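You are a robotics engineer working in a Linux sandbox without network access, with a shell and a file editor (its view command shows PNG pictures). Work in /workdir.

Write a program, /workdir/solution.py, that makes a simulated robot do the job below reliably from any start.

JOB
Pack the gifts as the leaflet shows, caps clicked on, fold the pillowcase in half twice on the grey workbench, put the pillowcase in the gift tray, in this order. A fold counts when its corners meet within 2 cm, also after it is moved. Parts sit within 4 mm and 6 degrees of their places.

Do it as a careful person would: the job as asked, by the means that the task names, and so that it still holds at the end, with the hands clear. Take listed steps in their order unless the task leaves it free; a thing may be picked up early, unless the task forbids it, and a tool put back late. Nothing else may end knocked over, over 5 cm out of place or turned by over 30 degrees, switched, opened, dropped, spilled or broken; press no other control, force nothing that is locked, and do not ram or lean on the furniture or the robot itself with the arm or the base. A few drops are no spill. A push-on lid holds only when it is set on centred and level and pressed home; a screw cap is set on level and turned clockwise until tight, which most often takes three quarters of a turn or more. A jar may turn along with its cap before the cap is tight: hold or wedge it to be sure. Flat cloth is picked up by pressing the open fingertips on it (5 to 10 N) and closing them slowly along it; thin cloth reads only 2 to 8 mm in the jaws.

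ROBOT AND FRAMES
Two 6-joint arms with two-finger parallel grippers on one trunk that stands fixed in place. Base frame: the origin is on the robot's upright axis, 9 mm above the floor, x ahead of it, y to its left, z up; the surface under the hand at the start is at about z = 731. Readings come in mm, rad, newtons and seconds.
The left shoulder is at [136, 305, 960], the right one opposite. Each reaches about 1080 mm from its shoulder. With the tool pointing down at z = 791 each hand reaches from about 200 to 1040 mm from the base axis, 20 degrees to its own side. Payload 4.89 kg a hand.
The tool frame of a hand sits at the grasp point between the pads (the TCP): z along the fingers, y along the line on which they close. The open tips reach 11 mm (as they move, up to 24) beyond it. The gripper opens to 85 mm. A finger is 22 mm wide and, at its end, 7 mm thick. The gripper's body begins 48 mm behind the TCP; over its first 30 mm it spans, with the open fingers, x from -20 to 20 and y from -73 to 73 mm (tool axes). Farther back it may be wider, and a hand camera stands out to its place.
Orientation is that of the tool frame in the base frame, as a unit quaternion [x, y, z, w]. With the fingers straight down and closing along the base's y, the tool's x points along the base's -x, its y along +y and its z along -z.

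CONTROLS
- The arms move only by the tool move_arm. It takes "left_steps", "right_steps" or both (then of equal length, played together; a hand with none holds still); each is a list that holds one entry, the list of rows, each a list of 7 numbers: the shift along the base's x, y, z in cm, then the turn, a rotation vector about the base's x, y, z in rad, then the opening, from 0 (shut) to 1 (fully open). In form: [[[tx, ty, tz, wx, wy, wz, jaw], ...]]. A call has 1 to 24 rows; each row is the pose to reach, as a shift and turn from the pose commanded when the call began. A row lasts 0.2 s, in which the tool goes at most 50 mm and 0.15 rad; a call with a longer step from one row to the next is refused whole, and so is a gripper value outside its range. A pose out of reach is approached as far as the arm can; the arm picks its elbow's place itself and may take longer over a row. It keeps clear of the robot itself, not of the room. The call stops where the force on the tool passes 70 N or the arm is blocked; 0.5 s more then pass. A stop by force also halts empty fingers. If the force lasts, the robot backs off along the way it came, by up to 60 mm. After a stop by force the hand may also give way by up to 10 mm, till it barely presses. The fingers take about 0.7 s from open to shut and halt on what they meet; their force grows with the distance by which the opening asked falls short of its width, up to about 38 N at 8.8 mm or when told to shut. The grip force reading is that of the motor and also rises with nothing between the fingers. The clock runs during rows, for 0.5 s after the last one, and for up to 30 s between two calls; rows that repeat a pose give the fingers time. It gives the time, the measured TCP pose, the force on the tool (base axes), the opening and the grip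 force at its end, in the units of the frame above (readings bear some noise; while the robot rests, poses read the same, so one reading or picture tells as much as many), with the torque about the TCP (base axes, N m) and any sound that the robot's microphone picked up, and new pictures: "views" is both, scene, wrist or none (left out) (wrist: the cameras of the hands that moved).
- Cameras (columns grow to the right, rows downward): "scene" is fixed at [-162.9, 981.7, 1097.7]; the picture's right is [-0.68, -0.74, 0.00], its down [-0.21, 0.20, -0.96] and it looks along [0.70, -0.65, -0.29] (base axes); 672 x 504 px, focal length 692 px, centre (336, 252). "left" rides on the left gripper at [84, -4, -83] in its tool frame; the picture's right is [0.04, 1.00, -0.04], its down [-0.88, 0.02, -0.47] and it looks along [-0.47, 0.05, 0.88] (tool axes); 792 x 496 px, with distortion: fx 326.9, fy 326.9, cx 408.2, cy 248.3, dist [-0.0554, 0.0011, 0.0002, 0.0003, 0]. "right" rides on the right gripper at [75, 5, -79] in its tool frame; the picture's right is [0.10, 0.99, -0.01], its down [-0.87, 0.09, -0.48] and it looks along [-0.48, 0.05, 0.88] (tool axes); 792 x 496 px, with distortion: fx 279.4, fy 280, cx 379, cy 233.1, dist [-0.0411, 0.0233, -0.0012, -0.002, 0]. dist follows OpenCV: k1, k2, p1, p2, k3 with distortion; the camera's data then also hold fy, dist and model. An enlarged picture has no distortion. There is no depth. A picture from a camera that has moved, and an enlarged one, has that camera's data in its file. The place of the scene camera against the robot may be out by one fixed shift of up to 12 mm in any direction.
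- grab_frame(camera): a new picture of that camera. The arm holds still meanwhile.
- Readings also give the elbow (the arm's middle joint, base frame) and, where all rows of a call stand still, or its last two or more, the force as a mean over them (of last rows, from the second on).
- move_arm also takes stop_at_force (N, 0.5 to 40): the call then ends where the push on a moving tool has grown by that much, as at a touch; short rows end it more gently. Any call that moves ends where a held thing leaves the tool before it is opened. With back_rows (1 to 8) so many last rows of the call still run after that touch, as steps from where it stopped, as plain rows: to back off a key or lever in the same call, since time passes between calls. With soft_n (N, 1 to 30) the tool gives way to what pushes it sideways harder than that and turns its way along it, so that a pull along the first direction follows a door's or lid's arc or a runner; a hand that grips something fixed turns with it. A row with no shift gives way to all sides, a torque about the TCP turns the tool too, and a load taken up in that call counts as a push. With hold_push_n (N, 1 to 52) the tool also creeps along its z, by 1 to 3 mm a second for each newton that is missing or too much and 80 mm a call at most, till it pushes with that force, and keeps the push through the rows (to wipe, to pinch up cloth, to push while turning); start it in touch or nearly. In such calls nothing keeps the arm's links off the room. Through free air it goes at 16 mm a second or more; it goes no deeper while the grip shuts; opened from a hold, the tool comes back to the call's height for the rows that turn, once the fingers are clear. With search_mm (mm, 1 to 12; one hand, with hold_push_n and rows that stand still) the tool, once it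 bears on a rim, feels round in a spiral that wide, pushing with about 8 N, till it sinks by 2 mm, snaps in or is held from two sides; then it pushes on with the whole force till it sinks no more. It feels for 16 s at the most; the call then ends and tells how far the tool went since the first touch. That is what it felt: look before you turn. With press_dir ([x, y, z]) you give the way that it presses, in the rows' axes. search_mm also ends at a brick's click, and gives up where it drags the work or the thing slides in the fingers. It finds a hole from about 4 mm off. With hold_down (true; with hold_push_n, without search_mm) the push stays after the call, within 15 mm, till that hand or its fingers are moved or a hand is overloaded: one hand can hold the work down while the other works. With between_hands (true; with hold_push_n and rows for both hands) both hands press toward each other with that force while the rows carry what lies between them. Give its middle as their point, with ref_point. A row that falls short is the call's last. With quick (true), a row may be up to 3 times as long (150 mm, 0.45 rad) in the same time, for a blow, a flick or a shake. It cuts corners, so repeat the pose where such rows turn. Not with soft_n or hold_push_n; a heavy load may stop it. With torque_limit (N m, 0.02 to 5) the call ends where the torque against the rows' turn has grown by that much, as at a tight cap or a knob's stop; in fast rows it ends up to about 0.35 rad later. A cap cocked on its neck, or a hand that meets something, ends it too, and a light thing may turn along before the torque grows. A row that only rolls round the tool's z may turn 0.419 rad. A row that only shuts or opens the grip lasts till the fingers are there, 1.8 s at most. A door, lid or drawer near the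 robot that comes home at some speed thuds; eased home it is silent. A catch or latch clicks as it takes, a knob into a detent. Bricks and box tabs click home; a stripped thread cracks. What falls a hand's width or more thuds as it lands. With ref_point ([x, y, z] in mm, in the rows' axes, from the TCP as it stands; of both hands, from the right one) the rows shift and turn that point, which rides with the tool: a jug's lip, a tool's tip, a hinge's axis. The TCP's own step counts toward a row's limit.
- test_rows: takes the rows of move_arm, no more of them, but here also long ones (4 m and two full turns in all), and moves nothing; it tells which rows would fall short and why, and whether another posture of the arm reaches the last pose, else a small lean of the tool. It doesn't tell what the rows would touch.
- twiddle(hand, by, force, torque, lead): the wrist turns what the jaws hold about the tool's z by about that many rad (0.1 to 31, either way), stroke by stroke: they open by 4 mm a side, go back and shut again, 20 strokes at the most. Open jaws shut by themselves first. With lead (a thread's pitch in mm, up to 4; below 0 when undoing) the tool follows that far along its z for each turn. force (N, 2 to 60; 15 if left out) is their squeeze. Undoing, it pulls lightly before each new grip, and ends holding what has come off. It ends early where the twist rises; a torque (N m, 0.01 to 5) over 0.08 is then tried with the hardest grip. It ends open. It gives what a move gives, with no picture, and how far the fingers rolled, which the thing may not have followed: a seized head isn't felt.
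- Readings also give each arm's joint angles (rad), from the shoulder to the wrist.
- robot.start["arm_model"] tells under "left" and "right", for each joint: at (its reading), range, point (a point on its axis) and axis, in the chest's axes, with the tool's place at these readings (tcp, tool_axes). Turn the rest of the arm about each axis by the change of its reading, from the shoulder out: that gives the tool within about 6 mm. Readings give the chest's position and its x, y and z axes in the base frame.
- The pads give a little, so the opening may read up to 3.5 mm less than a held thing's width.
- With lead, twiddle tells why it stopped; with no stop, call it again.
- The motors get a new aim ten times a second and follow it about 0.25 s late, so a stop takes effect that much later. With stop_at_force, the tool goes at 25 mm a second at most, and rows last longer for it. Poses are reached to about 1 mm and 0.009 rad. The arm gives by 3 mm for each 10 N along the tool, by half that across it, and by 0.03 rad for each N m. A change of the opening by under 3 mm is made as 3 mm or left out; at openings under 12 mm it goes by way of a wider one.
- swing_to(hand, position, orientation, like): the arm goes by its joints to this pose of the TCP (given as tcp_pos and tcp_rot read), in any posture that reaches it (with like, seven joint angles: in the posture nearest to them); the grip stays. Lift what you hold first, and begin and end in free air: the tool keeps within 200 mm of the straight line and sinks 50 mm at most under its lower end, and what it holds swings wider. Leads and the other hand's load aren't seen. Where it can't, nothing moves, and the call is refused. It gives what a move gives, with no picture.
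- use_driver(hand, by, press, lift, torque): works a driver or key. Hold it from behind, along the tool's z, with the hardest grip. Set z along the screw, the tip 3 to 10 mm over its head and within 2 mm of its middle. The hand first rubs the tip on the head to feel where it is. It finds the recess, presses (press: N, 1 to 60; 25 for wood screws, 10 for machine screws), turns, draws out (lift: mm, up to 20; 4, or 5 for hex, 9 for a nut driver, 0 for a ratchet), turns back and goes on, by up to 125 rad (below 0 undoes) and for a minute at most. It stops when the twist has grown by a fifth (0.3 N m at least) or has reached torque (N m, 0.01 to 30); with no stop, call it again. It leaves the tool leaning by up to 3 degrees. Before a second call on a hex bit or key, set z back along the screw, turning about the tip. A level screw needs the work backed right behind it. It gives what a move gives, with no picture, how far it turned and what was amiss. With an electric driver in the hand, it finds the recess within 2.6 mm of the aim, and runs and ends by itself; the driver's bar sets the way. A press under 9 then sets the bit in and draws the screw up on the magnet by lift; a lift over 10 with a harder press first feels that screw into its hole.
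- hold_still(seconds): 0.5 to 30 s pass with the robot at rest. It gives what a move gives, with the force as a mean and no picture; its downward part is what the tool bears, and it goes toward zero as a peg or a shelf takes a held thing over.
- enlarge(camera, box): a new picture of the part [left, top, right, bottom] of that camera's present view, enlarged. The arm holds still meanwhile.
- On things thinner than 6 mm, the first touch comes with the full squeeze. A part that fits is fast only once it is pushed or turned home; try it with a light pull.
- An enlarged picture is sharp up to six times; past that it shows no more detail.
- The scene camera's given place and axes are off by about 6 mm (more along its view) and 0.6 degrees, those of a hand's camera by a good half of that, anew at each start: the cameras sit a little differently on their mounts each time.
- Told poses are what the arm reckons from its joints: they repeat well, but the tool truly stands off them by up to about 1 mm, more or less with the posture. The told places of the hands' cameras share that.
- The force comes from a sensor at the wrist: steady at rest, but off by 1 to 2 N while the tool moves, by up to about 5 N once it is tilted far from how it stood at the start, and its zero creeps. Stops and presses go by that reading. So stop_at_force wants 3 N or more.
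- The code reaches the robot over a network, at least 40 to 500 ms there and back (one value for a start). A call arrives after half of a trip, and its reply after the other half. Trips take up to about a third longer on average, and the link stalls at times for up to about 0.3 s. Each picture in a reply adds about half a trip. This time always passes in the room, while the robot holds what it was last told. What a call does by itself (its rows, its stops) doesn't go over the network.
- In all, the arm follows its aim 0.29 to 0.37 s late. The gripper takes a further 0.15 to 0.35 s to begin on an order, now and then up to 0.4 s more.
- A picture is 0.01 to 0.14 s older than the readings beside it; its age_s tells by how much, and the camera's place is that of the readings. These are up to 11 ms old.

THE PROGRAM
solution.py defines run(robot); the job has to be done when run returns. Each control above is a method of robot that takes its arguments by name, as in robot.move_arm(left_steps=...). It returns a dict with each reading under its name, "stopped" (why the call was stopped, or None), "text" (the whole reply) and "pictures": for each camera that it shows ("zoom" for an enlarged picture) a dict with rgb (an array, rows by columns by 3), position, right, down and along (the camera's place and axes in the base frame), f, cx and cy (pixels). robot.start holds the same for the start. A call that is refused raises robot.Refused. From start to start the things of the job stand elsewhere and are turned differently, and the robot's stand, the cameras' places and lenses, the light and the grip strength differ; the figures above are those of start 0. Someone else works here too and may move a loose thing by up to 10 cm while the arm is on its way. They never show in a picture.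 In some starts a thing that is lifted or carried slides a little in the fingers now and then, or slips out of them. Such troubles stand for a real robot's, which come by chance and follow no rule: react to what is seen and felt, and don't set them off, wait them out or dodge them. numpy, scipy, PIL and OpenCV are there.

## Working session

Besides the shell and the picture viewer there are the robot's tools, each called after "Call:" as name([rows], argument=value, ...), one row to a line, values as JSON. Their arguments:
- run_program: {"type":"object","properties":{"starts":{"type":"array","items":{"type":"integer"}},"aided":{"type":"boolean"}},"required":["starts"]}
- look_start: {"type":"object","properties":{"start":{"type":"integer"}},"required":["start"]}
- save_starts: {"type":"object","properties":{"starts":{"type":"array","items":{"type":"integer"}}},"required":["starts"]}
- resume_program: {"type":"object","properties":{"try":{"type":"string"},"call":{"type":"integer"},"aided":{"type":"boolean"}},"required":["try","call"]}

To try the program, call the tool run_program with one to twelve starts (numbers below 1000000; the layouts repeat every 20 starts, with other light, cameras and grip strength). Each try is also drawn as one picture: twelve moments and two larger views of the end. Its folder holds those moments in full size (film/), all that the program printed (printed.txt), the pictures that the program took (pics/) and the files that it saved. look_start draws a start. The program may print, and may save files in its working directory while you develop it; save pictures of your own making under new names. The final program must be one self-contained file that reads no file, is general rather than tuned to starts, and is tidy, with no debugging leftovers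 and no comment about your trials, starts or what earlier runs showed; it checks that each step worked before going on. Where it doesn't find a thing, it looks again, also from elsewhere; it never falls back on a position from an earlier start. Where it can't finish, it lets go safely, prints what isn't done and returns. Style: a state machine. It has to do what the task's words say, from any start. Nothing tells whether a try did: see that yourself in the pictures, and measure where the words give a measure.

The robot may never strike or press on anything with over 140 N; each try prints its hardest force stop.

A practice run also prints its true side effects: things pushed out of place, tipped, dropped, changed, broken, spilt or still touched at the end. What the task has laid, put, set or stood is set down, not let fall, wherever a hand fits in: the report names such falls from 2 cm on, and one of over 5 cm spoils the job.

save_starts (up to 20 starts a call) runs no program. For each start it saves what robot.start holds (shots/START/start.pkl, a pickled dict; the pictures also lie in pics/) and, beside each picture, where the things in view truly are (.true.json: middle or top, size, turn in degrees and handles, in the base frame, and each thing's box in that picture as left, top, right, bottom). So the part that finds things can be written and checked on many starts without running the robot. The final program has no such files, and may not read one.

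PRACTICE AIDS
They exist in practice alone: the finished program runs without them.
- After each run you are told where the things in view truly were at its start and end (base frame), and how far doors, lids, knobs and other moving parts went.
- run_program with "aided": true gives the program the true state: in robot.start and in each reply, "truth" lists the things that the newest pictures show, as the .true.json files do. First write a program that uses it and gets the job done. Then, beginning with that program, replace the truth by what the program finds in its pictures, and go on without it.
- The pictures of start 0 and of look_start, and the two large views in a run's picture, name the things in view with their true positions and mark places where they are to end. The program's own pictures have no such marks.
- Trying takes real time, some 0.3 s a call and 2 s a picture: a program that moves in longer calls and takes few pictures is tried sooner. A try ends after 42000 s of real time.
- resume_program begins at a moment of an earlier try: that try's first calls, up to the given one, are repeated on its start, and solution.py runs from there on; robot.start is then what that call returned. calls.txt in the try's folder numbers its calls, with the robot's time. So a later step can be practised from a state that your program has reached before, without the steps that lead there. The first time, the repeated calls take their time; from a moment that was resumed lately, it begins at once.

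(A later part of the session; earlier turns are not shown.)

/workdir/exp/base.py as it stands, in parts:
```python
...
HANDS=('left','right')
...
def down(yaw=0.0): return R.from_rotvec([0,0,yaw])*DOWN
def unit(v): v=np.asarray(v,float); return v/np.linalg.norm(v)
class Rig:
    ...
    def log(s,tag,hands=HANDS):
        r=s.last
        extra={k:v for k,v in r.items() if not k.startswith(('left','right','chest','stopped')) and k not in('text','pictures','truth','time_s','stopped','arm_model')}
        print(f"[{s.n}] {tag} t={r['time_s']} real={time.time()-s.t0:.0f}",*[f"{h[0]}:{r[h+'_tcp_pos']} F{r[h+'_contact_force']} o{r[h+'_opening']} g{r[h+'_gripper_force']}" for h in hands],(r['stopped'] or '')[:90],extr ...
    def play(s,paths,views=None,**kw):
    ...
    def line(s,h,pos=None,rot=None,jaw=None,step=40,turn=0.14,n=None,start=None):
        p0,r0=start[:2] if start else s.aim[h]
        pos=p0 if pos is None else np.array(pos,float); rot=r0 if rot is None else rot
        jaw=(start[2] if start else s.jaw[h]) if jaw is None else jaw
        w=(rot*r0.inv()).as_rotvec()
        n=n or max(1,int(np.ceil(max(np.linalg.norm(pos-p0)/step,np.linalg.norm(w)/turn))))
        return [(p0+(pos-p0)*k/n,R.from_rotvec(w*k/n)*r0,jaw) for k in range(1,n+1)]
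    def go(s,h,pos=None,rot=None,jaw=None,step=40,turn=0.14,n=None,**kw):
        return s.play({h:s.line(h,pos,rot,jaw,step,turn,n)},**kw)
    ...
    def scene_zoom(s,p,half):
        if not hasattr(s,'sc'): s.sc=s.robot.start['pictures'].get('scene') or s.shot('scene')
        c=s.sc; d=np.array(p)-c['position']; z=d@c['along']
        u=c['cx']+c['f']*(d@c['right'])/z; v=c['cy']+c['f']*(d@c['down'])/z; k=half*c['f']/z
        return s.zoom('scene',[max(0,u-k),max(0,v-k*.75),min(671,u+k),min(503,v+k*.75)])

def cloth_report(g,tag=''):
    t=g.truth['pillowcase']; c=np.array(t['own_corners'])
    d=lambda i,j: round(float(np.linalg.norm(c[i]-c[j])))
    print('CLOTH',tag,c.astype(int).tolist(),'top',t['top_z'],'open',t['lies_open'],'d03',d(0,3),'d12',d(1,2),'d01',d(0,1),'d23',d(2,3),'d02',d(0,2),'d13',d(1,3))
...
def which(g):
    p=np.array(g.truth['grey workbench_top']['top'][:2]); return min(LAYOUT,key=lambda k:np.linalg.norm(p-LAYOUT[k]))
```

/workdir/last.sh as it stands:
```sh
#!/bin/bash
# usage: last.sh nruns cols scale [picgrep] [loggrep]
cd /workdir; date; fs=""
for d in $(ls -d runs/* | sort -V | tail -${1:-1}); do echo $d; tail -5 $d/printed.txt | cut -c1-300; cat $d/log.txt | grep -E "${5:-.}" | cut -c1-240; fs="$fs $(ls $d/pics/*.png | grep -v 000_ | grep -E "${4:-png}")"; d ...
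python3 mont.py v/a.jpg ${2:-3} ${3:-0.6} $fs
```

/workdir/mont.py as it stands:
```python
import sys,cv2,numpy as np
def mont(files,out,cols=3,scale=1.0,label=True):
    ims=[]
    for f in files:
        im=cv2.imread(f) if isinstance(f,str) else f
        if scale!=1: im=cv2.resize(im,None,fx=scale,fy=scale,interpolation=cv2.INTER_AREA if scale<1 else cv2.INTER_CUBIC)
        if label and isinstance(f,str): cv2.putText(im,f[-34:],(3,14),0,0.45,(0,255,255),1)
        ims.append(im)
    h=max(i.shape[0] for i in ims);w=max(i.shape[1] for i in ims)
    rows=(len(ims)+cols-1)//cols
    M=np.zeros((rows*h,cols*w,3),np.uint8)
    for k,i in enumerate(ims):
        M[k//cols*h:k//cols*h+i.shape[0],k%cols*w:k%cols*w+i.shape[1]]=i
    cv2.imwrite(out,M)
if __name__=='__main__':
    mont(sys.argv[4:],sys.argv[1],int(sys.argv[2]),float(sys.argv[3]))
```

Call:
run_program(starts=[2,3,4,8,10,12], aided=true)

```text
start 2: the program ran to its end; ended at 37 s after 15 calls; force stops 0; side effects: none; picture: runs/007_start2/film.png
truly, at the start (base frame, mm): pillow mist bottle middle [635.0, 298.0, 797.0], turned -36.0 degrees; sleep balm jar middle [423.0, 363.0, 765.0], turned 90.0 degrees; lavender oil bottle middle [471.0, 255.0, 786.0], turned 107.0 degrees; white spray cap middle [612.0, 198.0, 761.0], turned 61.0 degrees; balm lid middle [395.0, 218.0, 755.0], turned -38.0 degrees; pillowcase middle [519.0, -63.0, 740.0], its own corners [[335.0, 120.0, 740.0], [295.0, -179.0, 740.0], [694.0, -237.0, 741.0], [734.0, 61.0, 740.0]], 100% lying open; grey workbench top [688.0, -114.0, 739.0], turned -97.0 degrees; gift tray top [415.0, -418.0, 743.0], turned -97.0 degrees; gift set leaflet middle [905.0, -176.0, 870.0], turned -117.0 degrees; small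 gift board middle [497.0, 267.0, 743.0], turned -97.0 degrees; gift tray middle [453.0, -423.0, 758.0], turned -97.0 degrees
truly, at the end (base frame, mm): pillow mist bottle middle [635.0, 298.0, 797.0], turned -36.0 degrees; sleep balm jar middle [423.0, 363.0, 765.0], turned 90.0 degrees; lavender oil bottle middle [471.0, 255.0, 786.0], turned 107.0 degrees; white spray cap middle [612.0, 198.0, 761.0], turned 61.0 degrees; balm lid middle [395.0, 218.0, 755.0], turned -38.0 degrees; pillowcase middle [551.0, -82.0, 741.0], its own corners [[624.0, 43.0, 748.0], [552.0, -217.0, 743.0], [604.0, -246.0, 741.0], [672.0, 44.0, 740.0]], 50% lying open; grey workbench top [688.0, -114.0, 739.0], turned -97.0 degrees; gift tray top [415.0, -418.0, 743.0], turned -97.0 degrees; gift tray middle [453.0, -423.0, 758.0], turned -97.0 degrees; gift set leaflet middle [905.0, -176.0, 870.0], turned -117.0 degrees; small gift board middle [497.0, 267.0, 743.0], turned -97.0 degrees

start 3: the program ran to its end; ended at 36 s after 15 calls; force stops 0; side effects: none; picture: runs/007_start3/film.png
truly, at the start (base frame, mm): pillow mist bottle middle [657.0, 317.0, 798.0], turned -26.0 degrees; sleep balm jar middle [437.0, 303.0, 767.0], turned 163.0 degrees; lavender oil bottle middle [507.0, 359.0, 786.0], turned -45.0 degrees; white spray cap middle [639.0, 359.0, 758.0], turned -110.0 degrees; balm lid middle [490.0, 230.0, 752.0], turned 162.0 degrees; pillowcase middle [558.0, -12.0, 737.0], its own corners [[353.0, 146.0, 737.0], [351.0, -156.0, 737.0], [754.0, -163.0, 738.0], [756.0, 138.0, 737.0]], 100% lying open; grey workbench top [732.0, -41.0, 736.0], turned -90.0 degrees; gift tray top [497.0, -377.0, 740.0], turned -90.0 degrees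; small gift board middle [562.0, 317.0, 740.0], turned -63.0 degrees; gift tray middle [539.0, -377.0, 757.0], turned -90.0 degrees
truly, at the end (base frame, mm): pillow mist bottle middle [657.0, 317.0, 798.0], turned -26.0 degrees; sleep balm jar middle [437.0, 303.0, 767.0], turned 163.0 degrees; lavender oil bottle middle [507.0, 359.0, 786.0], turned -45.0 degrees; white spray cap middle [639.0, 359.0, 758.0], turned -110.0 degrees; balm lid middle [490.0, 230.0, 752.0], turned 162.0 degrees; pillowcase middle [579.0, -23.0, 738.0], its own corners [[634.0, 120.0, 740.0], [606.0, -168.0, 740.0], [668.0, -177.0, 738.0], [685.0, 124.0, 737.0]], 52% lying open; grey workbench top [732.0, -41.0, 736.0], turned -90.0 degrees; gift tray top [497.0, -377.0, 740.0], turned -90.0 degrees; gift tray middle [539.0, -377.0, 757.0], turned -90.0 degrees; gift set leaflet middle [957.0, -128.0, 878.0], turned -99.0 degrees; small gift board middle [562.0, 317.0, 740.0], turned -63.0 degrees

start 4: the program ran to its end; ended at 30 s after 15 calls; force stops 0; side effects: none; picture: runs/007_start4/film.png
truly, at the start (base frame, mm): pillow mist bottle middle [480.0, 418.0, 795.0], turned -55.0 degrees; sleep balm jar middle [420.0, 324.0, 759.0], turned -165.0 degrees; lavender oil bottle middle [671.0, 408.0, 784.0], turned -78.0 degrees; white spray cap middle [567.0, 419.0, 759.0], turned 160.0 degrees; balm lid middle [593.0, 349.0, 754.0], turned -82.0 degrees; pillowcase middle [576.0, 43.0, 738.0], its own corners [[369.0, 198.0, 739.0], [372.0, -104.0, 739.0], [774.0, -105.0, 740.0], [772.0, 196.0, 739.0]], 100% lying open; grey workbench top [751.0, 16.0, 738.0], turned -89.0 degrees; gift tray top [525.0, -323.0, 742.0], turned -89.0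 degrees; gift tray middle [562.0, -323.0, 757.0], turned -89.0 degrees; small gift board middle [555.0, 390.0, 742.0], turned -106.0 degrees; gift set leaflet middle [945.0, 4.0, 875.0], turned -80.0 degrees
truly, at the end (base frame, mm): pillow mist bottle middle [480.0, 418.0, 795.0], turned -55.0 degrees; sleep balm jar middle [420.0, 324.0, 759.0], turned -165.0 degrees; lavender oil bottle middle [671.0, 408.0, 784.0], turned -78.0 degrees; white spray cap middle [567.0, 419.0, 759.0], turned 160.0 degrees; balm lid middle [593.0, 349.0, 754.0], turned -82.0 degrees; pillowcase middle [596.0, -22.0, 744.0], its own corners [[448.0, -19.0, 739.0], [644.0, -123.0, 742.0], [701.0, -162.0, 740.0], [723.0, 138.0, 739.0]], 56% lying open; grey workbench top [751.0, 16.0, 738.0], turned -89.0 degrees; gift tray top [525.0, -323.0, 742.0], turned -89.0 degrees; gift set leaflet middle [945.0, 4.0, 875.0], turned -80.0 degrees; gift tray middle [562.0, -323.0, 757.0], turned -89.0 degrees; small gift board middle [555.0, 390.0, 742.0], turned -106.0 degrees

start 8: the program ran to its end; ended at 25 s after 15 calls; force stops 0; side effects: none; picture: runs/007_start8/film.png
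truly, at the start (base frame, mm): pillow mist bottle middle [598.0, 461.0, 810.0], turned 132.0 degrees; sleep balm jar middle [416.0, 514.0, 777.0], turned -55.0 degrees; lavender oil bottle middle [451.0, 429.0, 798.0], turned -88.0 degrees; white spray cap middle [553.0, 418.0, 772.0], turned -125.0 degrees; balm lid middle [656.0, 378.0, 766.0], turned 75.0 degrees; pillowcase middle [612.0, 130.0, 750.0], its own corners [[399.0, 278.0, 750.0], [412.0, -23.0, 750.0], [815.0, -11.0, 752.0], [802.0, 290.0, 750.0]], 100% lying open; grey workbench top [787.0, 110.0, 750.0], turned -87.0 degrees; gift tray top [570.0, -237.0, 753.0], turned -87.0 degrees; small gift board middle [560.0, 448.0, 754.0], turned -95.0 degrees; gift tray middle [610.0, -235.0, 769.0], turned -87.0 degrees
truly, at the end (base frame, mm): pillow mist bottle middle [598.0, 461.0, 810.0], turned 132.0 degrees; sleep balm jar middle [416.0, 514.0, 777.0], turned -55.0 degrees; lavender oil bottle middle [451.0, 429.0, 798.0], turned -88.0 degrees; white spray cap middle [553.0, 418.0, 772.0], turned -125.0 degrees; balm lid middle [656.0, 378.0, 766.0], turned 75.0 degrees; pillowcase middle [635.0, 121.0, 752.0], its own corners [[727.0, 273.0, 766.0], [738.0, -17.0, 752.0], [725.0, -27.0, 752.0], [720.0, 273.0, 750.0]], 52% lying open; grey workbench top [787.0, 110.0, 750.0], turned -87.0 degrees; gift tray middle [610.0, -235.0, 769.0], turned -87.0 degrees; small gift board middle [560.0, 448.0, 754.0], turned -95.0 degrees; gift set leaflet middle [1027.0, -101.0, 891.0], turned -85.0 degrees

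start 10: the program ran to its end; ended at 34 s after 15 calls; force stops 0; side effects: none; picture: runs/007_start10/film.png
truly, at the start (base frame, mm): pillow mist bottle middle [697.0, 281.0, 799.0], turned 156.0 degrees; sleep balm jar middle [488.0, 337.0, 768.0], turned 90.0 degrees; lavender oil bottle middle [733.0, 214.0, 787.0], turned -3.0 degrees; white spray cap middle [728.0, 346.0, 762.0], turned -174.0 degrees; balm lid middle [611.0, 272.0, 756.0], turned -81.0 degrees; pillowcase middle [609.0, -26.0, 741.0], its own corners [[428.0, 158.0, 741.0], [385.0, -140.0, 741.0], [783.0, -202.0, 743.0], [826.0, 96.0, 741.0]], 100% lying open; grey workbench top [778.0, -79.0, 740.0], turned -98.0 degrees; gift tray top [501.0, -380.0, 744.0], turned -98.0 degrees; small gift board middle [634.0, 313.0, 744.0], turned -109.0 degrees; gift tray middle [540.0, -385.0, 760.0], turned -98.0 degrees
truly, at the end (base frame, mm): pillow mist bottle middle [697.0, 281.0, 799.0], turned 156.0 degrees; sleep balm jar middle [488.0, 337.0, 768.0], turned 90.0 degrees; lavender oil bottle middle [733.0, 214.0, 787.0], turned -3.0 degrees; white spray cap middle [728.0, 346.0, 762.0], turned -174.0 degrees; balm lid middle [611.0, 272.0, 756.0], turned -81.0 degrees; pillowcase middle [639.0, -24.0, 743.0], its own corners [[762.0, 109.0, 748.0], [715.0, -178.0, 757.0], [701.0, -184.0, 743.0], [748.0, 111.0, 741.0]], 51% lying open; grey workbench top [778.0, -79.0, 740.0], turned -98.0 degrees; small gift board middle [634.0, 313.0, 744.0], turned -109.0 degrees; gift tray middle [540.0, -385.0, 760.0], turned -98.0 degrees; gift set leaflet middle [988.0, -239.0, 866.0], turned -111.0 degrees

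start 12: the program ran to its end; ended at 31 s after 15 calls; force stops 0; side effects: none; picture: runs/007_start12/film.png
truly, at the start (base frame, mm): pillow mist bottle middle [539.0, 95.0, 803.0], turned -4.0 degrees; sleep balm jar middle [502.0, 199.0, 772.0], turned 177.0 degrees; lavender oil bottle middle [641.0, 201.0, 790.0], turned -66.0 degrees; white spray cap middle [751.0, 102.0, 763.0], turned -3.0 degrees; balm lid middle [798.0, 147.0, 756.0], turned -66.0 degrees; pillowcase middle [602.0, -167.0, 740.0], its own corners [[441.0, 35.0, 740.0], [367.0, -257.0, 740.0], [756.0, -361.0, 742.0], [830.0, -69.0, 740.0]], 100% lying open; grey workbench top [764.0, -238.0, 740.0], turned -104.0 degrees; gift tray top [453.0, -507.0, 744.0], turned -104.0 degrees; small gift board middle [649.0, 142.0, 744.0], turned -92.0 degrees; gift set leaflet middle [958.0, -319.0, 874.0], turned -104.0 degrees; gift tray middle [495.0, -517.0, 761.0], turned -104.0 degrees
truly, at the end (base frame, mm): pillow mist bottle middle [539.0, 95.0, 803.0], turned -4.0 degrees; sleep balm jar middle [502.0, 199.0, 772.0], turned 177.0 degrees; lavender oil bottle middle [641.0, 201.0, 790.0], turned -66.0 degrees; white spray cap middle [751.0, 102.0, 763.0], turned -3.0 degrees; balm lid middle [798.0, 147.0, 756.0], turned -66.0 degrees; pillowcase middle [650.0, -128.0, 742.0], its own corners [[767.0, -3.0, 741.0], [511.0, -77.0, 740.0], [723.0, -312.0, 741.0], [778.0, -16.0, 740.0]], 55% lying open; grey workbench top [764.0, -238.0, 740.0], turned -104.0 degrees; gift tray top [453.0, -507.0, 744.0], turned -104.0 degrees; gift set leaflet middle [958.0, -319.0, 874.0], turned -104.0 degrees; small gift board middle [649.0, 142.0, 744.0], turned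 -92.0 degrees; gift tray middle [495.0, -517.0, 761.0], turned -104.0 degrees
```

```bash
/workdir/last.sh 6 4 0.6 png "pinch|CLOTH" | sed 's/ d01.*//'
```

```text
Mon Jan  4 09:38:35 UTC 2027
runs/007_start2
[3] pinch t=12.6 real=29 l:[357.0, 89.6, 764.2] F[-0.3, 0.2, 3.6] o1.7 g11.2  
[5] pinch t=21.9 real=72 r:[325.6, -155.6, 764.4] F[-6.7, -2.9, 31.8] o2.5 g10.3  
CLOTH  [[288, 104, 751], [247, -137, 742], [607, -246, 741], [673, 48, 740]] top 765.0 open 0.97 d03 389 d12 376
CLOTH  [[623, 27, 746], [558, -211, 757], [602, -247, 741], [672, 42, 740]] top 760.0 open 0.49 d03 52 d12 59
CLOTH  [[624, 43, 748], [552, -217, 743], [604, -246, 741], [672, 44, 740]] top 755.0 open 0.5 d03 49 d12 60
CLOTH  [[624, 43, 748], [552, -217, 743], [604, -246, 741], [672, 44, 740]] top 755.0 open 0.5 d03 49 d12 60
runs/007_start3
[3] pinch t=9.0 real=14 l:[377.4, 127.5, 762.2] F[-1.7, 1.3, 10.1] o2.0 g20.6  
[5] pinch t=18.7 real=51 r:[376.2, -138.3, 761.9] F[1.6, -0.1, 1.6] o2.7 g11.3  
CLOTH  [[317, 144, 749], [312, -145, 738], [664, -180, 738], [688, 121, 737]] top 769.0 open 0.97 d03 372 d12 354
CLOTH  [[646, 118, 739], [611, -168, 739], [668, -176, 738], [685, 125, 737]] top 759.0 open 0.52 d03 40 d12 58
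CLOTH  [[634, 120, 740], [606, -168, 740], [668, -177, 738], [685, 124, 737]] top 752.0 open 0.52 d03 51 d12 63
CLOTH  [[634, 120, 740], [606, -168, 740], [668, -177, 738], [685, 124, 737]] top 752.0 open 0.52 d03 51 d12 63
runs/007_start4
[3] pinch t=11.8 real=27 l:[390.7, 179.6, 763.4] F[0.7, -0.2, 1.4] o0.0 g4.8  
[5] pinch t=16.0 real=39 r:[394.3, -86.0, 764.1] F[0.5, 0.7, 6.0] o7.2 g28.5  
CLOTH  [[332, 187, 738], [322, -75, 733], [693, -158, 740], [729, 141, 739]] top 771.0 open 1.0 d03 400 d12 380
CLOTH  [[449, -20, 739], [641, -126, 746], [698, -159, 740], [724, 137, 739]] top 785.0 open 0.55 d03 317 d12 66
CLOTH  [[448, -19, 739], [643, -124, 741], [700, -162, 740], [723, 138, 739]] top 784.0 open 0.55 d03 317 d12 69
CLOTH  [[448, -19, 739], [644, -123, 742], [701, -162, 740], [723, 138, 739]] top 784.0 open 0.56 d03 317 d12 69
runs/007_start8
[3] pinch t=7.8 real=13 l:[418.7, 256.8, 774.9] F[1.2, 0.1, 5.8] o2.3 g38.0  
[5] pinch t=12.5 real=32 r:[431.2, 0.5, 775.0] F[0.6, 0.2, 6.7] o2.0 g24.3  
CLOTH  [[356, 277, 767], [367, -17, 739], [725, -24, 752], [723, 278, 750]] top 782.0 open 0.96 d03 367 d12 358
CLOTH  [[693, 277, 758], [679, -21, 755], [725, -27, 753], [716, 274, 750]] top 774.0 open 0.5 d03 25 d12 46
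CLOTH  [[681, 276, 754], [675, -22, 753], [725, -27, 752], [720, 273, 750]] top 768.0 open 0.51 d03 39 d12 50
CLOTH  [[727, 273, 766], [738, -17, 752], [725, -27, 752], [720, 273, 750]] top 767.0 open 0.52 d03 17 d12 16
runs/007_start10
[3] pinch t=9.1 real=16 l:[455.5, 135.5, 765.9] F[-8.2, 3.0, 33.1] o2.5 g33.0  
[5] pinch t=20.6 real=66 r:[417.3, -126.5, 765.9] F[1.2, 1.0, 2.1] o2.8 g6.0  
CLOTH  [[389, 165, 745], [350, -130, 742], [702, -184, 743], [742, 115, 742]] top 774.0 open 0.94 d03 357 d12 356
CLOTH  [[680, 124, 743], [642, -170, 746], [701, -184, 743], [748, 108, 742]] top 767.0 open 0.49 d03 70 d12 61
CLOTH  [[670, 123, 745], [644, -170, 748], [701, -184, 743], [748, 109, 742]] top 767.0 open 0.49 d03 79 d12 59
CLOTH  [[762, 109, 748], [715, -178, 757], [701, -184, 743], [748, 111, 741]] top 761.0 open 0.51 d03 16 d12 21
runs/007_start12
[3] pinch t=12.3 real=28 l:[446.5, 6.2, 767.4] F[-0.5, -0.5, 8.1] o2.8 g7.5  
[5] pinch t=17.6 real=48 r:[384.8, -234.1, 766.9] F[-4.1, 2.2, 13.3] o0.0 g14.5  
CLOTH  [[376, 25, 745], [336, -234, 740], [727, -313, 741], [775, -16, 740]] top 768.0 open 0.98 d03 401 d12 399
CLOTH  [[720, -28, 808], [511, -77, 740], [723, -312, 741], [779, -16, 740]] top 818.0 open 0.55 d03 91 d12 316
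CLOTH  [[767, -3, 741], [511, -77, 740], [723, -312, 741], [778, -16, 740]] top 760.0 open 0.55 d03 17 d12 316
CLOTH  [[767, -3, 741], [511, -77, 740], [723, -312, 741], [778, -16, 740]] top 760.0 open 0.55 d03 17 d12 316
```

View /workdir/v/a.jpg

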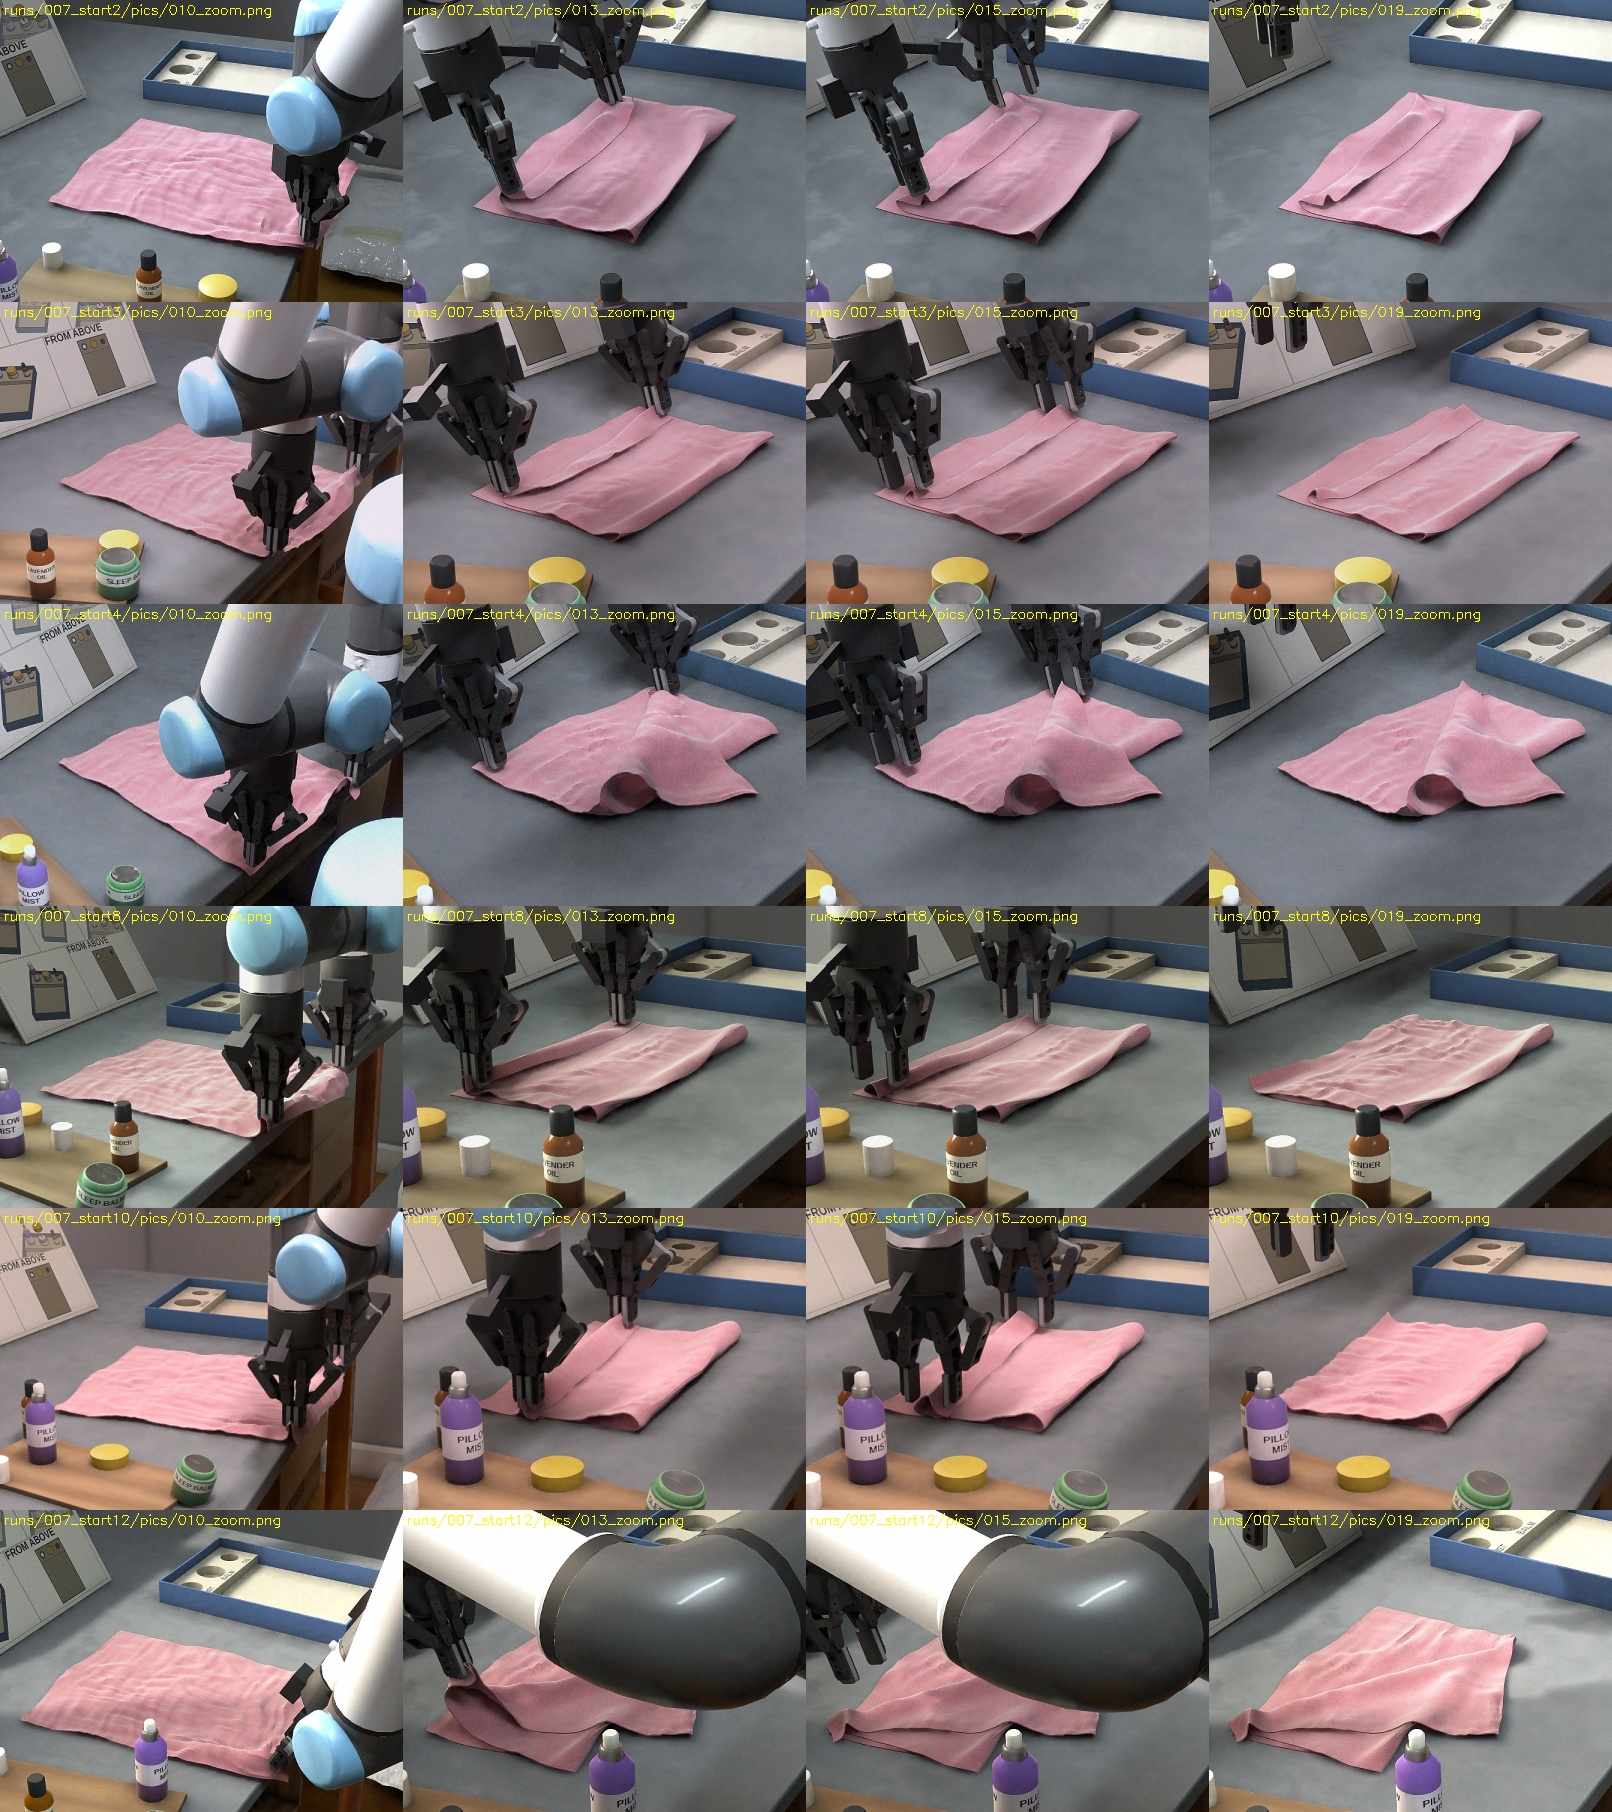

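```bash
cd /workdir && cat > exp/c5.py <<'E'
def tip(w): return 24-57.15*(1-np.sqrt(1-((w/2-6)/57.15)**2))
def pinch(g,hs,opening,mode,zt):
    if mode=='push':
        for h in hs:
            p,r=g.aim[h]
            g.play({h:[(p,r,opening)]*4+[(p,r,j) for j in np.linspace(opening,0,5)[1:]]},hold_push_n=7); g.log('pinch',[h])
            g.go(h,g.aim[h][0]+Z*4)
    else:
        for h in hs:
            g.go(h,g.aim[h][0]-Z*20,step=1.5,stop_at_force=4); g.log('touch',[h])
        P={}
        for h in hs:
            p,r=g.aim[h]; p=p-Z*mode
            P[h]=[(p,r,opening)]*2
        g.play(P); g.log('press')
        P={}
        for h in hs:
            p,r=g.aim[h]
            P[h]=[(p+Z*(tip(j)-tip(opening)+0.02*k),r,j) for k,j in enumerate(np.linspace(opening,0,9)[1:])]
        g.play(P); g.log('pinch')
def yaw_of(v): return np.arctan2(v[1],v[0])
def rz(a): return R.from_rotvec([0,0,a])
def hangfold(g,c,u,half_span,drop,op,mode,zt,turn,c2,sgn,lean=0.0):
    # u points from the right hand to the left hand
    S={'left':1,'right':-1}
    def pose(h,c,u,z,tilt=0):
        v=np.cross(u,Z)
        r=R.from_rotvec(u*tilt)*down(yaw_of(-u*S[h]))
        return (np.array([c[0],c[1],zt+z])+u*S[h]*half_span-r.apply([0,0,24]),r)
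    g.play({h:g.line(h,*pose(h,c,u,110),op) for h in HANDS}); g.log('above')
    g.play({h:g.line(h,*pose(h,c,u,7)) for h in HANDS}); g.log('near')
    pinch(g,HANDS,op,mode,zt)
    g.play({h:g.line(h,*pose(h,c,u,40),step=15) for h in HANDS}); g.log('lift')
    if min(g.last[h+'_opening'] for h in HANDS)<1: return False
    g.play({h:g.line(h,*pose(h,c,u,drop+5),step=25) for h in HANDS})
    u2=rz(turn).apply(u); d=np.cross(u2,Z)*sgn
    end=c2+d*drop/2; beg=end-d*drop*1.25
    T=np.linspace(0,1,9)[1:]
    g.play({h:[(*pose(h,c+(beg-c)*t,rz(turn*t).apply(u),drop+5),0) for t in T] for h in HANDS}); g.log('hang')
    g.scene_zoom(np.r_[beg[:2],zt+100],260); cloth_report(g)
    T=np.linspace(0,1,17)[1:]
    g.play({h:[(*pose(h,beg+(end-beg)*t,u2,drop+5+(12-drop-5)*t,0.5*t*sgn),0) for t in T] for h in HANDS}); g.log('laid')
    g.play({h:g.line(h,g.aim[h][0]+Z*5,jaw=24) for h in HANDS})
    g.play({h:g.line(h,g.aim[h][0]+d*25+Z*10,step=10)+g.line(h,*pose(h,end,u2,200),start=(g.aim[h][0]+d*25+Z*10,g.aim[h][1],24)) for h in HANDS})
    g.scene_zoom(np.r_[c2[:2],zt],220); cloth_report(g,'done')
    return u2,d
def run(robot):
    g=Rig(robot)
    op,op2,mode={4:(40,50,'push'),3:(40,50,2.0),10:(50,60,'push'),8:(50,60,2.0),2:(44,44,3.0),12:(44,44,1.5)}[which(g)]
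    C=np.array(g.truth['pillowcase']['own_corners']); zt=g.truth['grey workbench_top']['top'][2]
    nl,nr,fr,fl=C
    ex=unit((fl+fr-nl-nr)*[1,1,0]); ey=np.cross(Z,ex)
    c=C.mean(0)
    o=hangfold(g,c,ey,130,200,op,mode,zt,np.radians(45)-yaw_of(ex),c,-1)
    if not o: return
    C=np.array(g.truth['pillowcase']['own_corners']); nl,nr,fr,fl=C
    u=unit((nl+fl-nr-fr)*[1,1,0]); d=-np.cross(u,Z)
    c2=C.mean(0)+d*97
    hangfold(g,c2,d,78,150,op2,mode,zt,np.radians(-45),c2,-1)
E
cat exp/base.py exp/c5.py > solution.py
```

```text
(no output)
```

Call:
run_program(starts=[2,3,4,8,10,12], aided=true)

```text
start 2: the program ran to its end; ended at 52 s after 21 calls; force stops 0; side effects: none; picture: runs/008_start2/film.png
truly, at the start (base frame, mm): pillow mist bottle middle [635.0, 298.0, 797.0], turned -36.0 degrees; sleep balm jar middle [423.0, 363.0, 765.0], turned 90.0 degrees; lavender oil bottle middle [471.0, 255.0, 786.0], turned 107.0 degrees; white spray cap middle [612.0, 198.0, 761.0], turned 61.0 degrees; balm lid middle [395.0, 218.0, 755.0], turned -38.0 degrees; pillowcase middle [519.0, -63.0, 740.0], its own corners [[335.0, 120.0, 740.0], [295.0, -179.0, 740.0], [694.0, -237.0, 741.0], [734.0, 61.0, 740.0]], 100% lying open; grey workbench top [688.0, -114.0, 739.0], turned -97.0 degrees; gift tray top [415.0, -418.0, 743.0], turned -97.0 degrees; gift set leaflet middle [905.0, -176.0, 870.0], turned -117.0 degrees; small gift board middle [497.0, 267.0, 743.0], turned -97.0 degrees; gift tray middle [453.0, -423.0, 758.0], turned -97.0 degrees
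truly, at the end (base frame, mm): pillow mist bottle middle [635.0, 298.0, 797.0], turned -36.0 degrees; sleep balm jar middle [423.0, 363.0, 765.0], turned 90.0 degrees; lavender oil bottle middle [471.0, 255.0, 786.0], turned 107.0 degrees; white spray cap middle [612.0, 198.0, 761.0], turned 61.0 degrees; balm lid middle [395.0, 218.0, 755.0], turned -38.0 degrees; pillowcase middle [505.0, -71.0, 741.0], its own corners [[461.0, 107.0, 740.0], [676.0, -104.0, 740.0], [680.0, -105.0, 742.0], [463.0, 104.0, 742.0]], 53% lying open; grey workbench top [688.0, -114.0, 739.0], turned -97.0 degrees; gift tray top [415.0, -418.0, 743.0], turned -97.0 degrees; gift tray middle [453.0, -423.0, 758.0], turned -97.0 degrees; gift set leaflet middle [905.0, -176.0, 870.0], turned -117.0 degrees; small gift board middle [497.0, 267.0, 743.0], turned -97.0 degrees

start 3: the program ran to its end; ended at 52 s after 21 calls; force stops 0; side effects: none; picture: runs/008_start3/film.png
truly, at the start (base frame, mm): pillow mist bottle middle [657.0, 317.0, 798.0], turned -26.0 degrees; sleep balm jar middle [437.0, 303.0, 767.0], turned 163.0 degrees; lavender oil bottle middle [507.0, 359.0, 786.0], turned -45.0 degrees; white spray cap middle [639.0, 359.0, 758.0], turned -110.0 degrees; balm lid middle [490.0, 230.0, 752.0], turned 162.0 degrees; pillowcase middle [558.0, -12.0, 737.0], its own corners [[353.0, 146.0, 737.0], [351.0, -156.0, 737.0], [754.0, -163.0, 738.0], [756.0, 138.0, 737.0]], 100% lying open; grey workbench top [732.0, -41.0, 736.0], turned -90.0 degrees; gift tray top [497.0, -377.0, 740.0], turned -90.0 degrees; small gift board middle [562.0, 317.0, 740.0], turned -63.0 degrees; gift tray middle [539.0, -377.0, 757.0], turned -90.0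 degrees
truly, at the end (base frame, mm): pillow mist bottle middle [657.0, 317.0, 798.0], turned -26.0 degrees; sleep balm jar middle [437.0, 303.0, 767.0], turned 163.0 degrees; lavender oil bottle middle [507.0, 359.0, 786.0], turned -45.0 degrees; white spray cap middle [639.0, 359.0, 758.0], turned -110.0 degrees; balm lid middle [490.0, 230.0, 752.0], turned 162.0 degrees; pillowcase middle [545.0, -21.0, 738.0], its own corners [[502.0, 157.0, 737.0], [717.0, -56.0, 737.0], [719.0, -55.0, 739.0], [502.0, 155.0, 739.0]], 53% lying open; grey workbench top [732.0, -41.0, 736.0], turned -90.0 degrees; gift tray top [497.0, -377.0, 740.0], turned -90.0 degrees; gift tray middle [539.0, -377.0, 757.0], turned -90.0 degrees; gift set leaflet middle [957.0, -128.0, 878.0], turned -99.0 degrees; small gift board middle [562.0, 317.0, 740.0], turned -63.0 degrees

start 4: the program ran to its end; ended at 50 s after 21 calls; force stops 0; side effects: none; picture: runs/008_start4/film.png
truly, at the start (base frame, mm): pillow mist bottle middle [480.0, 418.0, 795.0], turned -55.0 degrees; sleep balm jar middle [420.0, 324.0, 759.0], turned -165.0 degrees; lavender oil bottle middle [671.0, 408.0, 784.0], turned -78.0 degrees; white spray cap middle [567.0, 419.0, 759.0], turned 160.0 degrees; balm lid middle [593.0, 349.0, 754.0], turned -82.0 degrees; pillowcase middle [576.0, 43.0, 738.0], its own corners [[369.0, 198.0, 739.0], [372.0, -104.0, 739.0], [774.0, -105.0, 740.0], [772.0, 196.0, 739.0]], 100% lying open; grey workbench top [751.0, 16.0, 738.0], turned -89.0 degrees; gift tray top [525.0, -323.0, 742.0], turned -89.0 degrees; gift tray middle [562.0, -323.0, 757.0], turned -89.0 degrees; small gift board middle [555.0, 390.0, 742.0], turned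 -106.0 degrees; gift set leaflet middle [945.0, 4.0, 875.0], turned -80.0 degrees
truly, at the end (base frame, mm): pillow mist bottle middle [480.0, 418.0, 795.0], turned -55.0 degrees; sleep balm jar middle [420.0, 324.0, 759.0], turned -165.0 degrees; lavender oil bottle middle [671.0, 408.0, 784.0], turned -78.0 degrees; white spray cap middle [567.0, 419.0, 759.0], turned 160.0 degrees; balm lid middle [593.0, 349.0, 754.0], turned -82.0 degrees; pillowcase middle [562.0, 35.0, 740.0], its own corners [[520.0, 214.0, 739.0], [734.0, 0.0, 740.0], [736.0, 1.0, 742.0], [520.0, 210.0, 741.0]], 53% lying open; grey workbench top [751.0, 16.0, 738.0], turned -89.0 degrees; gift tray top [525.0, -323.0, 742.0], turned -89.0 degrees; gift set leaflet middle [945.0, 4.0, 875.0], turned -80.0 degrees; gift tray middle [562.0, -323.0, 757.0], turned -89.0 degrees; small gift board middle [555.0, 390.0, 742.0], turned -106.0 degrees

start 8: the program ran to its end; ended at 45 s after 21 calls; force stops 0; side effects: none; picture: runs/008_start8/film.png
truly, at the start (base frame, mm): pillow mist bottle middle [598.0, 461.0, 810.0], turned 132.0 degrees; sleep balm jar middle [416.0, 514.0, 777.0], turned -55.0 degrees; lavender oil bottle middle [451.0, 429.0, 798.0], turned -88.0 degrees; white spray cap middle [553.0, 418.0, 772.0], turned -125.0 degrees; balm lid middle [656.0, 378.0, 766.0], turned 75.0 degrees; pillowcase middle [612.0, 130.0, 750.0], its own corners [[399.0, 278.0, 750.0], [412.0, -23.0, 750.0], [815.0, -11.0, 752.0], [802.0, 290.0, 750.0]], 100% lying open; grey workbench top [787.0, 110.0, 750.0], turned -87.0 degrees; gift tray top [570.0, -237.0, 753.0], turned -87.0 degrees; small gift board middle [560.0, 448.0, 754.0], turned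 -95.0 degrees; gift tray middle [610.0, -235.0, 769.0], turned -87.0 degrees
truly, at the end (base frame, mm): pillow mist bottle middle [598.0, 461.0, 810.0], turned 132.0 degrees; sleep balm jar middle [416.0, 514.0, 777.0], turned -55.0 degrees; lavender oil bottle middle [451.0, 429.0, 798.0], turned -88.0 degrees; white spray cap middle [553.0, 418.0, 772.0], turned -125.0 degrees; balm lid middle [656.0, 378.0, 766.0], turned 75.0 degrees; pillowcase middle [586.0, 90.0, 751.0], its own corners [[569.0, 272.0, 750.0], [748.0, 29.0, 751.0], [753.0, 27.0, 753.0], [575.0, 270.0, 752.0]], 53% lying open; grey workbench top [787.0, 110.0, 750.0], turned -87.0 degrees; gift tray top [570.0, -237.0, 753.0], turned -87.0 degrees; gift tray middle [610.0, -235.0, 769.0], turned -87.0 degrees; small gift board middle [560.0, 448.0, 754.0], turned -95.0 degrees; gift set leaflet middle [1027.0, -101.0, 891.0], turned -85.0 degrees

start 10: the program ran to its end; ended at 47 s after 21 calls; force stops 0; side effects: none; picture: runs/008_start10/film.png
truly, at the start (base frame, mm): pillow mist bottle middle [697.0, 281.0, 799.0], turned 156.0 degrees; sleep balm jar middle [488.0, 337.0, 768.0], turned 90.0 degrees; lavender oil bottle middle [733.0, 214.0, 787.0], turned -3.0 degrees; white spray cap middle [728.0, 346.0, 762.0], turned -174.0 degrees; balm lid middle [611.0, 272.0, 756.0], turned -81.0 degrees; pillowcase middle [609.0, -26.0, 741.0], its own corners [[428.0, 158.0, 741.0], [385.0, -140.0, 741.0], [783.0, -202.0, 743.0], [826.0, 96.0, 741.0]], 100% lying open; grey workbench top [778.0, -79.0, 740.0], turned -98.0 degrees; gift tray top [501.0, -380.0, 744.0], turned -98.0 degrees; small gift board middle [634.0, 313.0, 744.0], turned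 -109.0 degrees; gift tray middle [540.0, -385.0, 760.0], turned -98.0 degrees
truly, at the end (base frame, mm): pillow mist bottle middle [697.0, 281.0, 799.0], turned 156.0 degrees; sleep balm jar middle [488.0, 337.0, 768.0], turned 90.0 degrees; lavender oil bottle middle [733.0, 214.0, 787.0], turned -3.0 degrees; white spray cap middle [728.0, 346.0, 762.0], turned -174.0 degrees; balm lid middle [611.0, 272.0, 756.0], turned -81.0 degrees; pillowcase middle [596.0, -33.0, 743.0], its own corners [[556.0, 146.0, 741.0], [768.0, -69.0, 742.0], [770.0, -68.0, 745.0], [553.0, 142.0, 743.0]], 54% lying open; grey workbench top [778.0, -79.0, 740.0], turned -98.0 degrees; gift tray top [501.0, -380.0, 744.0], turned -98.0 degrees; gift tray middle [540.0, -385.0, 760.0], turned -98.0 degrees; gift set leaflet middle [988.0, -239.0, 866.0], turned -111.0 degrees; small gift board middle [634.0, 313.0, 744.0], turned -109.0 degrees

start 12: the program ran to its end; ended at 46 s after 21 calls; force stops 0; side effects: none; picture: runs/008_start12/film.png
truly, at the start (base frame, mm): pillow mist bottle middle [539.0, 95.0, 803.0], turned -4.0 degrees; sleep balm jar middle [502.0, 199.0, 772.0], turned 177.0 degrees; lavender oil bottle middle [641.0, 201.0, 790.0], turned -66.0 degrees; white spray cap middle [751.0, 102.0, 763.0], turned -3.0 degrees; balm lid middle [798.0, 147.0, 756.0], turned -66.0 degrees; pillowcase middle [602.0, -167.0, 740.0], its own corners [[441.0, 35.0, 740.0], [367.0, -257.0, 740.0], [756.0, -361.0, 742.0], [830.0, -69.0, 740.0]], 100% lying open; grey workbench top [764.0, -238.0, 740.0], turned -104.0 degrees; gift tray top [453.0, -507.0, 744.0], turned -104.0 degrees; small gift board middle [649.0, 142.0, 744.0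], turned -92.0 degrees; gift set leaflet middle [958.0, -319.0, 874.0], turned -104.0 degrees; gift tray middle [495.0, -517.0, 761.0], turned -104.0 degrees
truly, at the end (base frame, mm): pillow mist bottle middle [539.0, 95.0, 803.0], turned -4.0 degrees; sleep balm jar middle [502.0, 199.0, 772.0], turned 177.0 degrees; lavender oil bottle middle [641.0, 201.0, 790.0], turned -66.0 degrees; white spray cap middle [751.0, 102.0, 763.0], turned -3.0 degrees; balm lid middle [798.0, 147.0, 756.0], turned -66.0 degrees; pillowcase middle [590.0, -175.0, 741.0], its own corners [[547.0, 2.0, 740.0], [762.0, -209.0, 741.0], [764.0, -209.0, 743.0], [547.0, 0.0, 742.0]], 53% lying open; grey workbench top [764.0, -238.0, 740.0], turned -104.0 degrees; gift tray top [453.0, -507.0, 744.0], turned -104.0 degrees; gift tray middle [495.0, -517.0, 761.0], turned -104.0 degrees; gift set leaflet middle [958.0, -319.0, 874.0], turned -104.0 degrees; small gift board middle [649.0, 142.0, 744.0], turned -92.0 degrees
```

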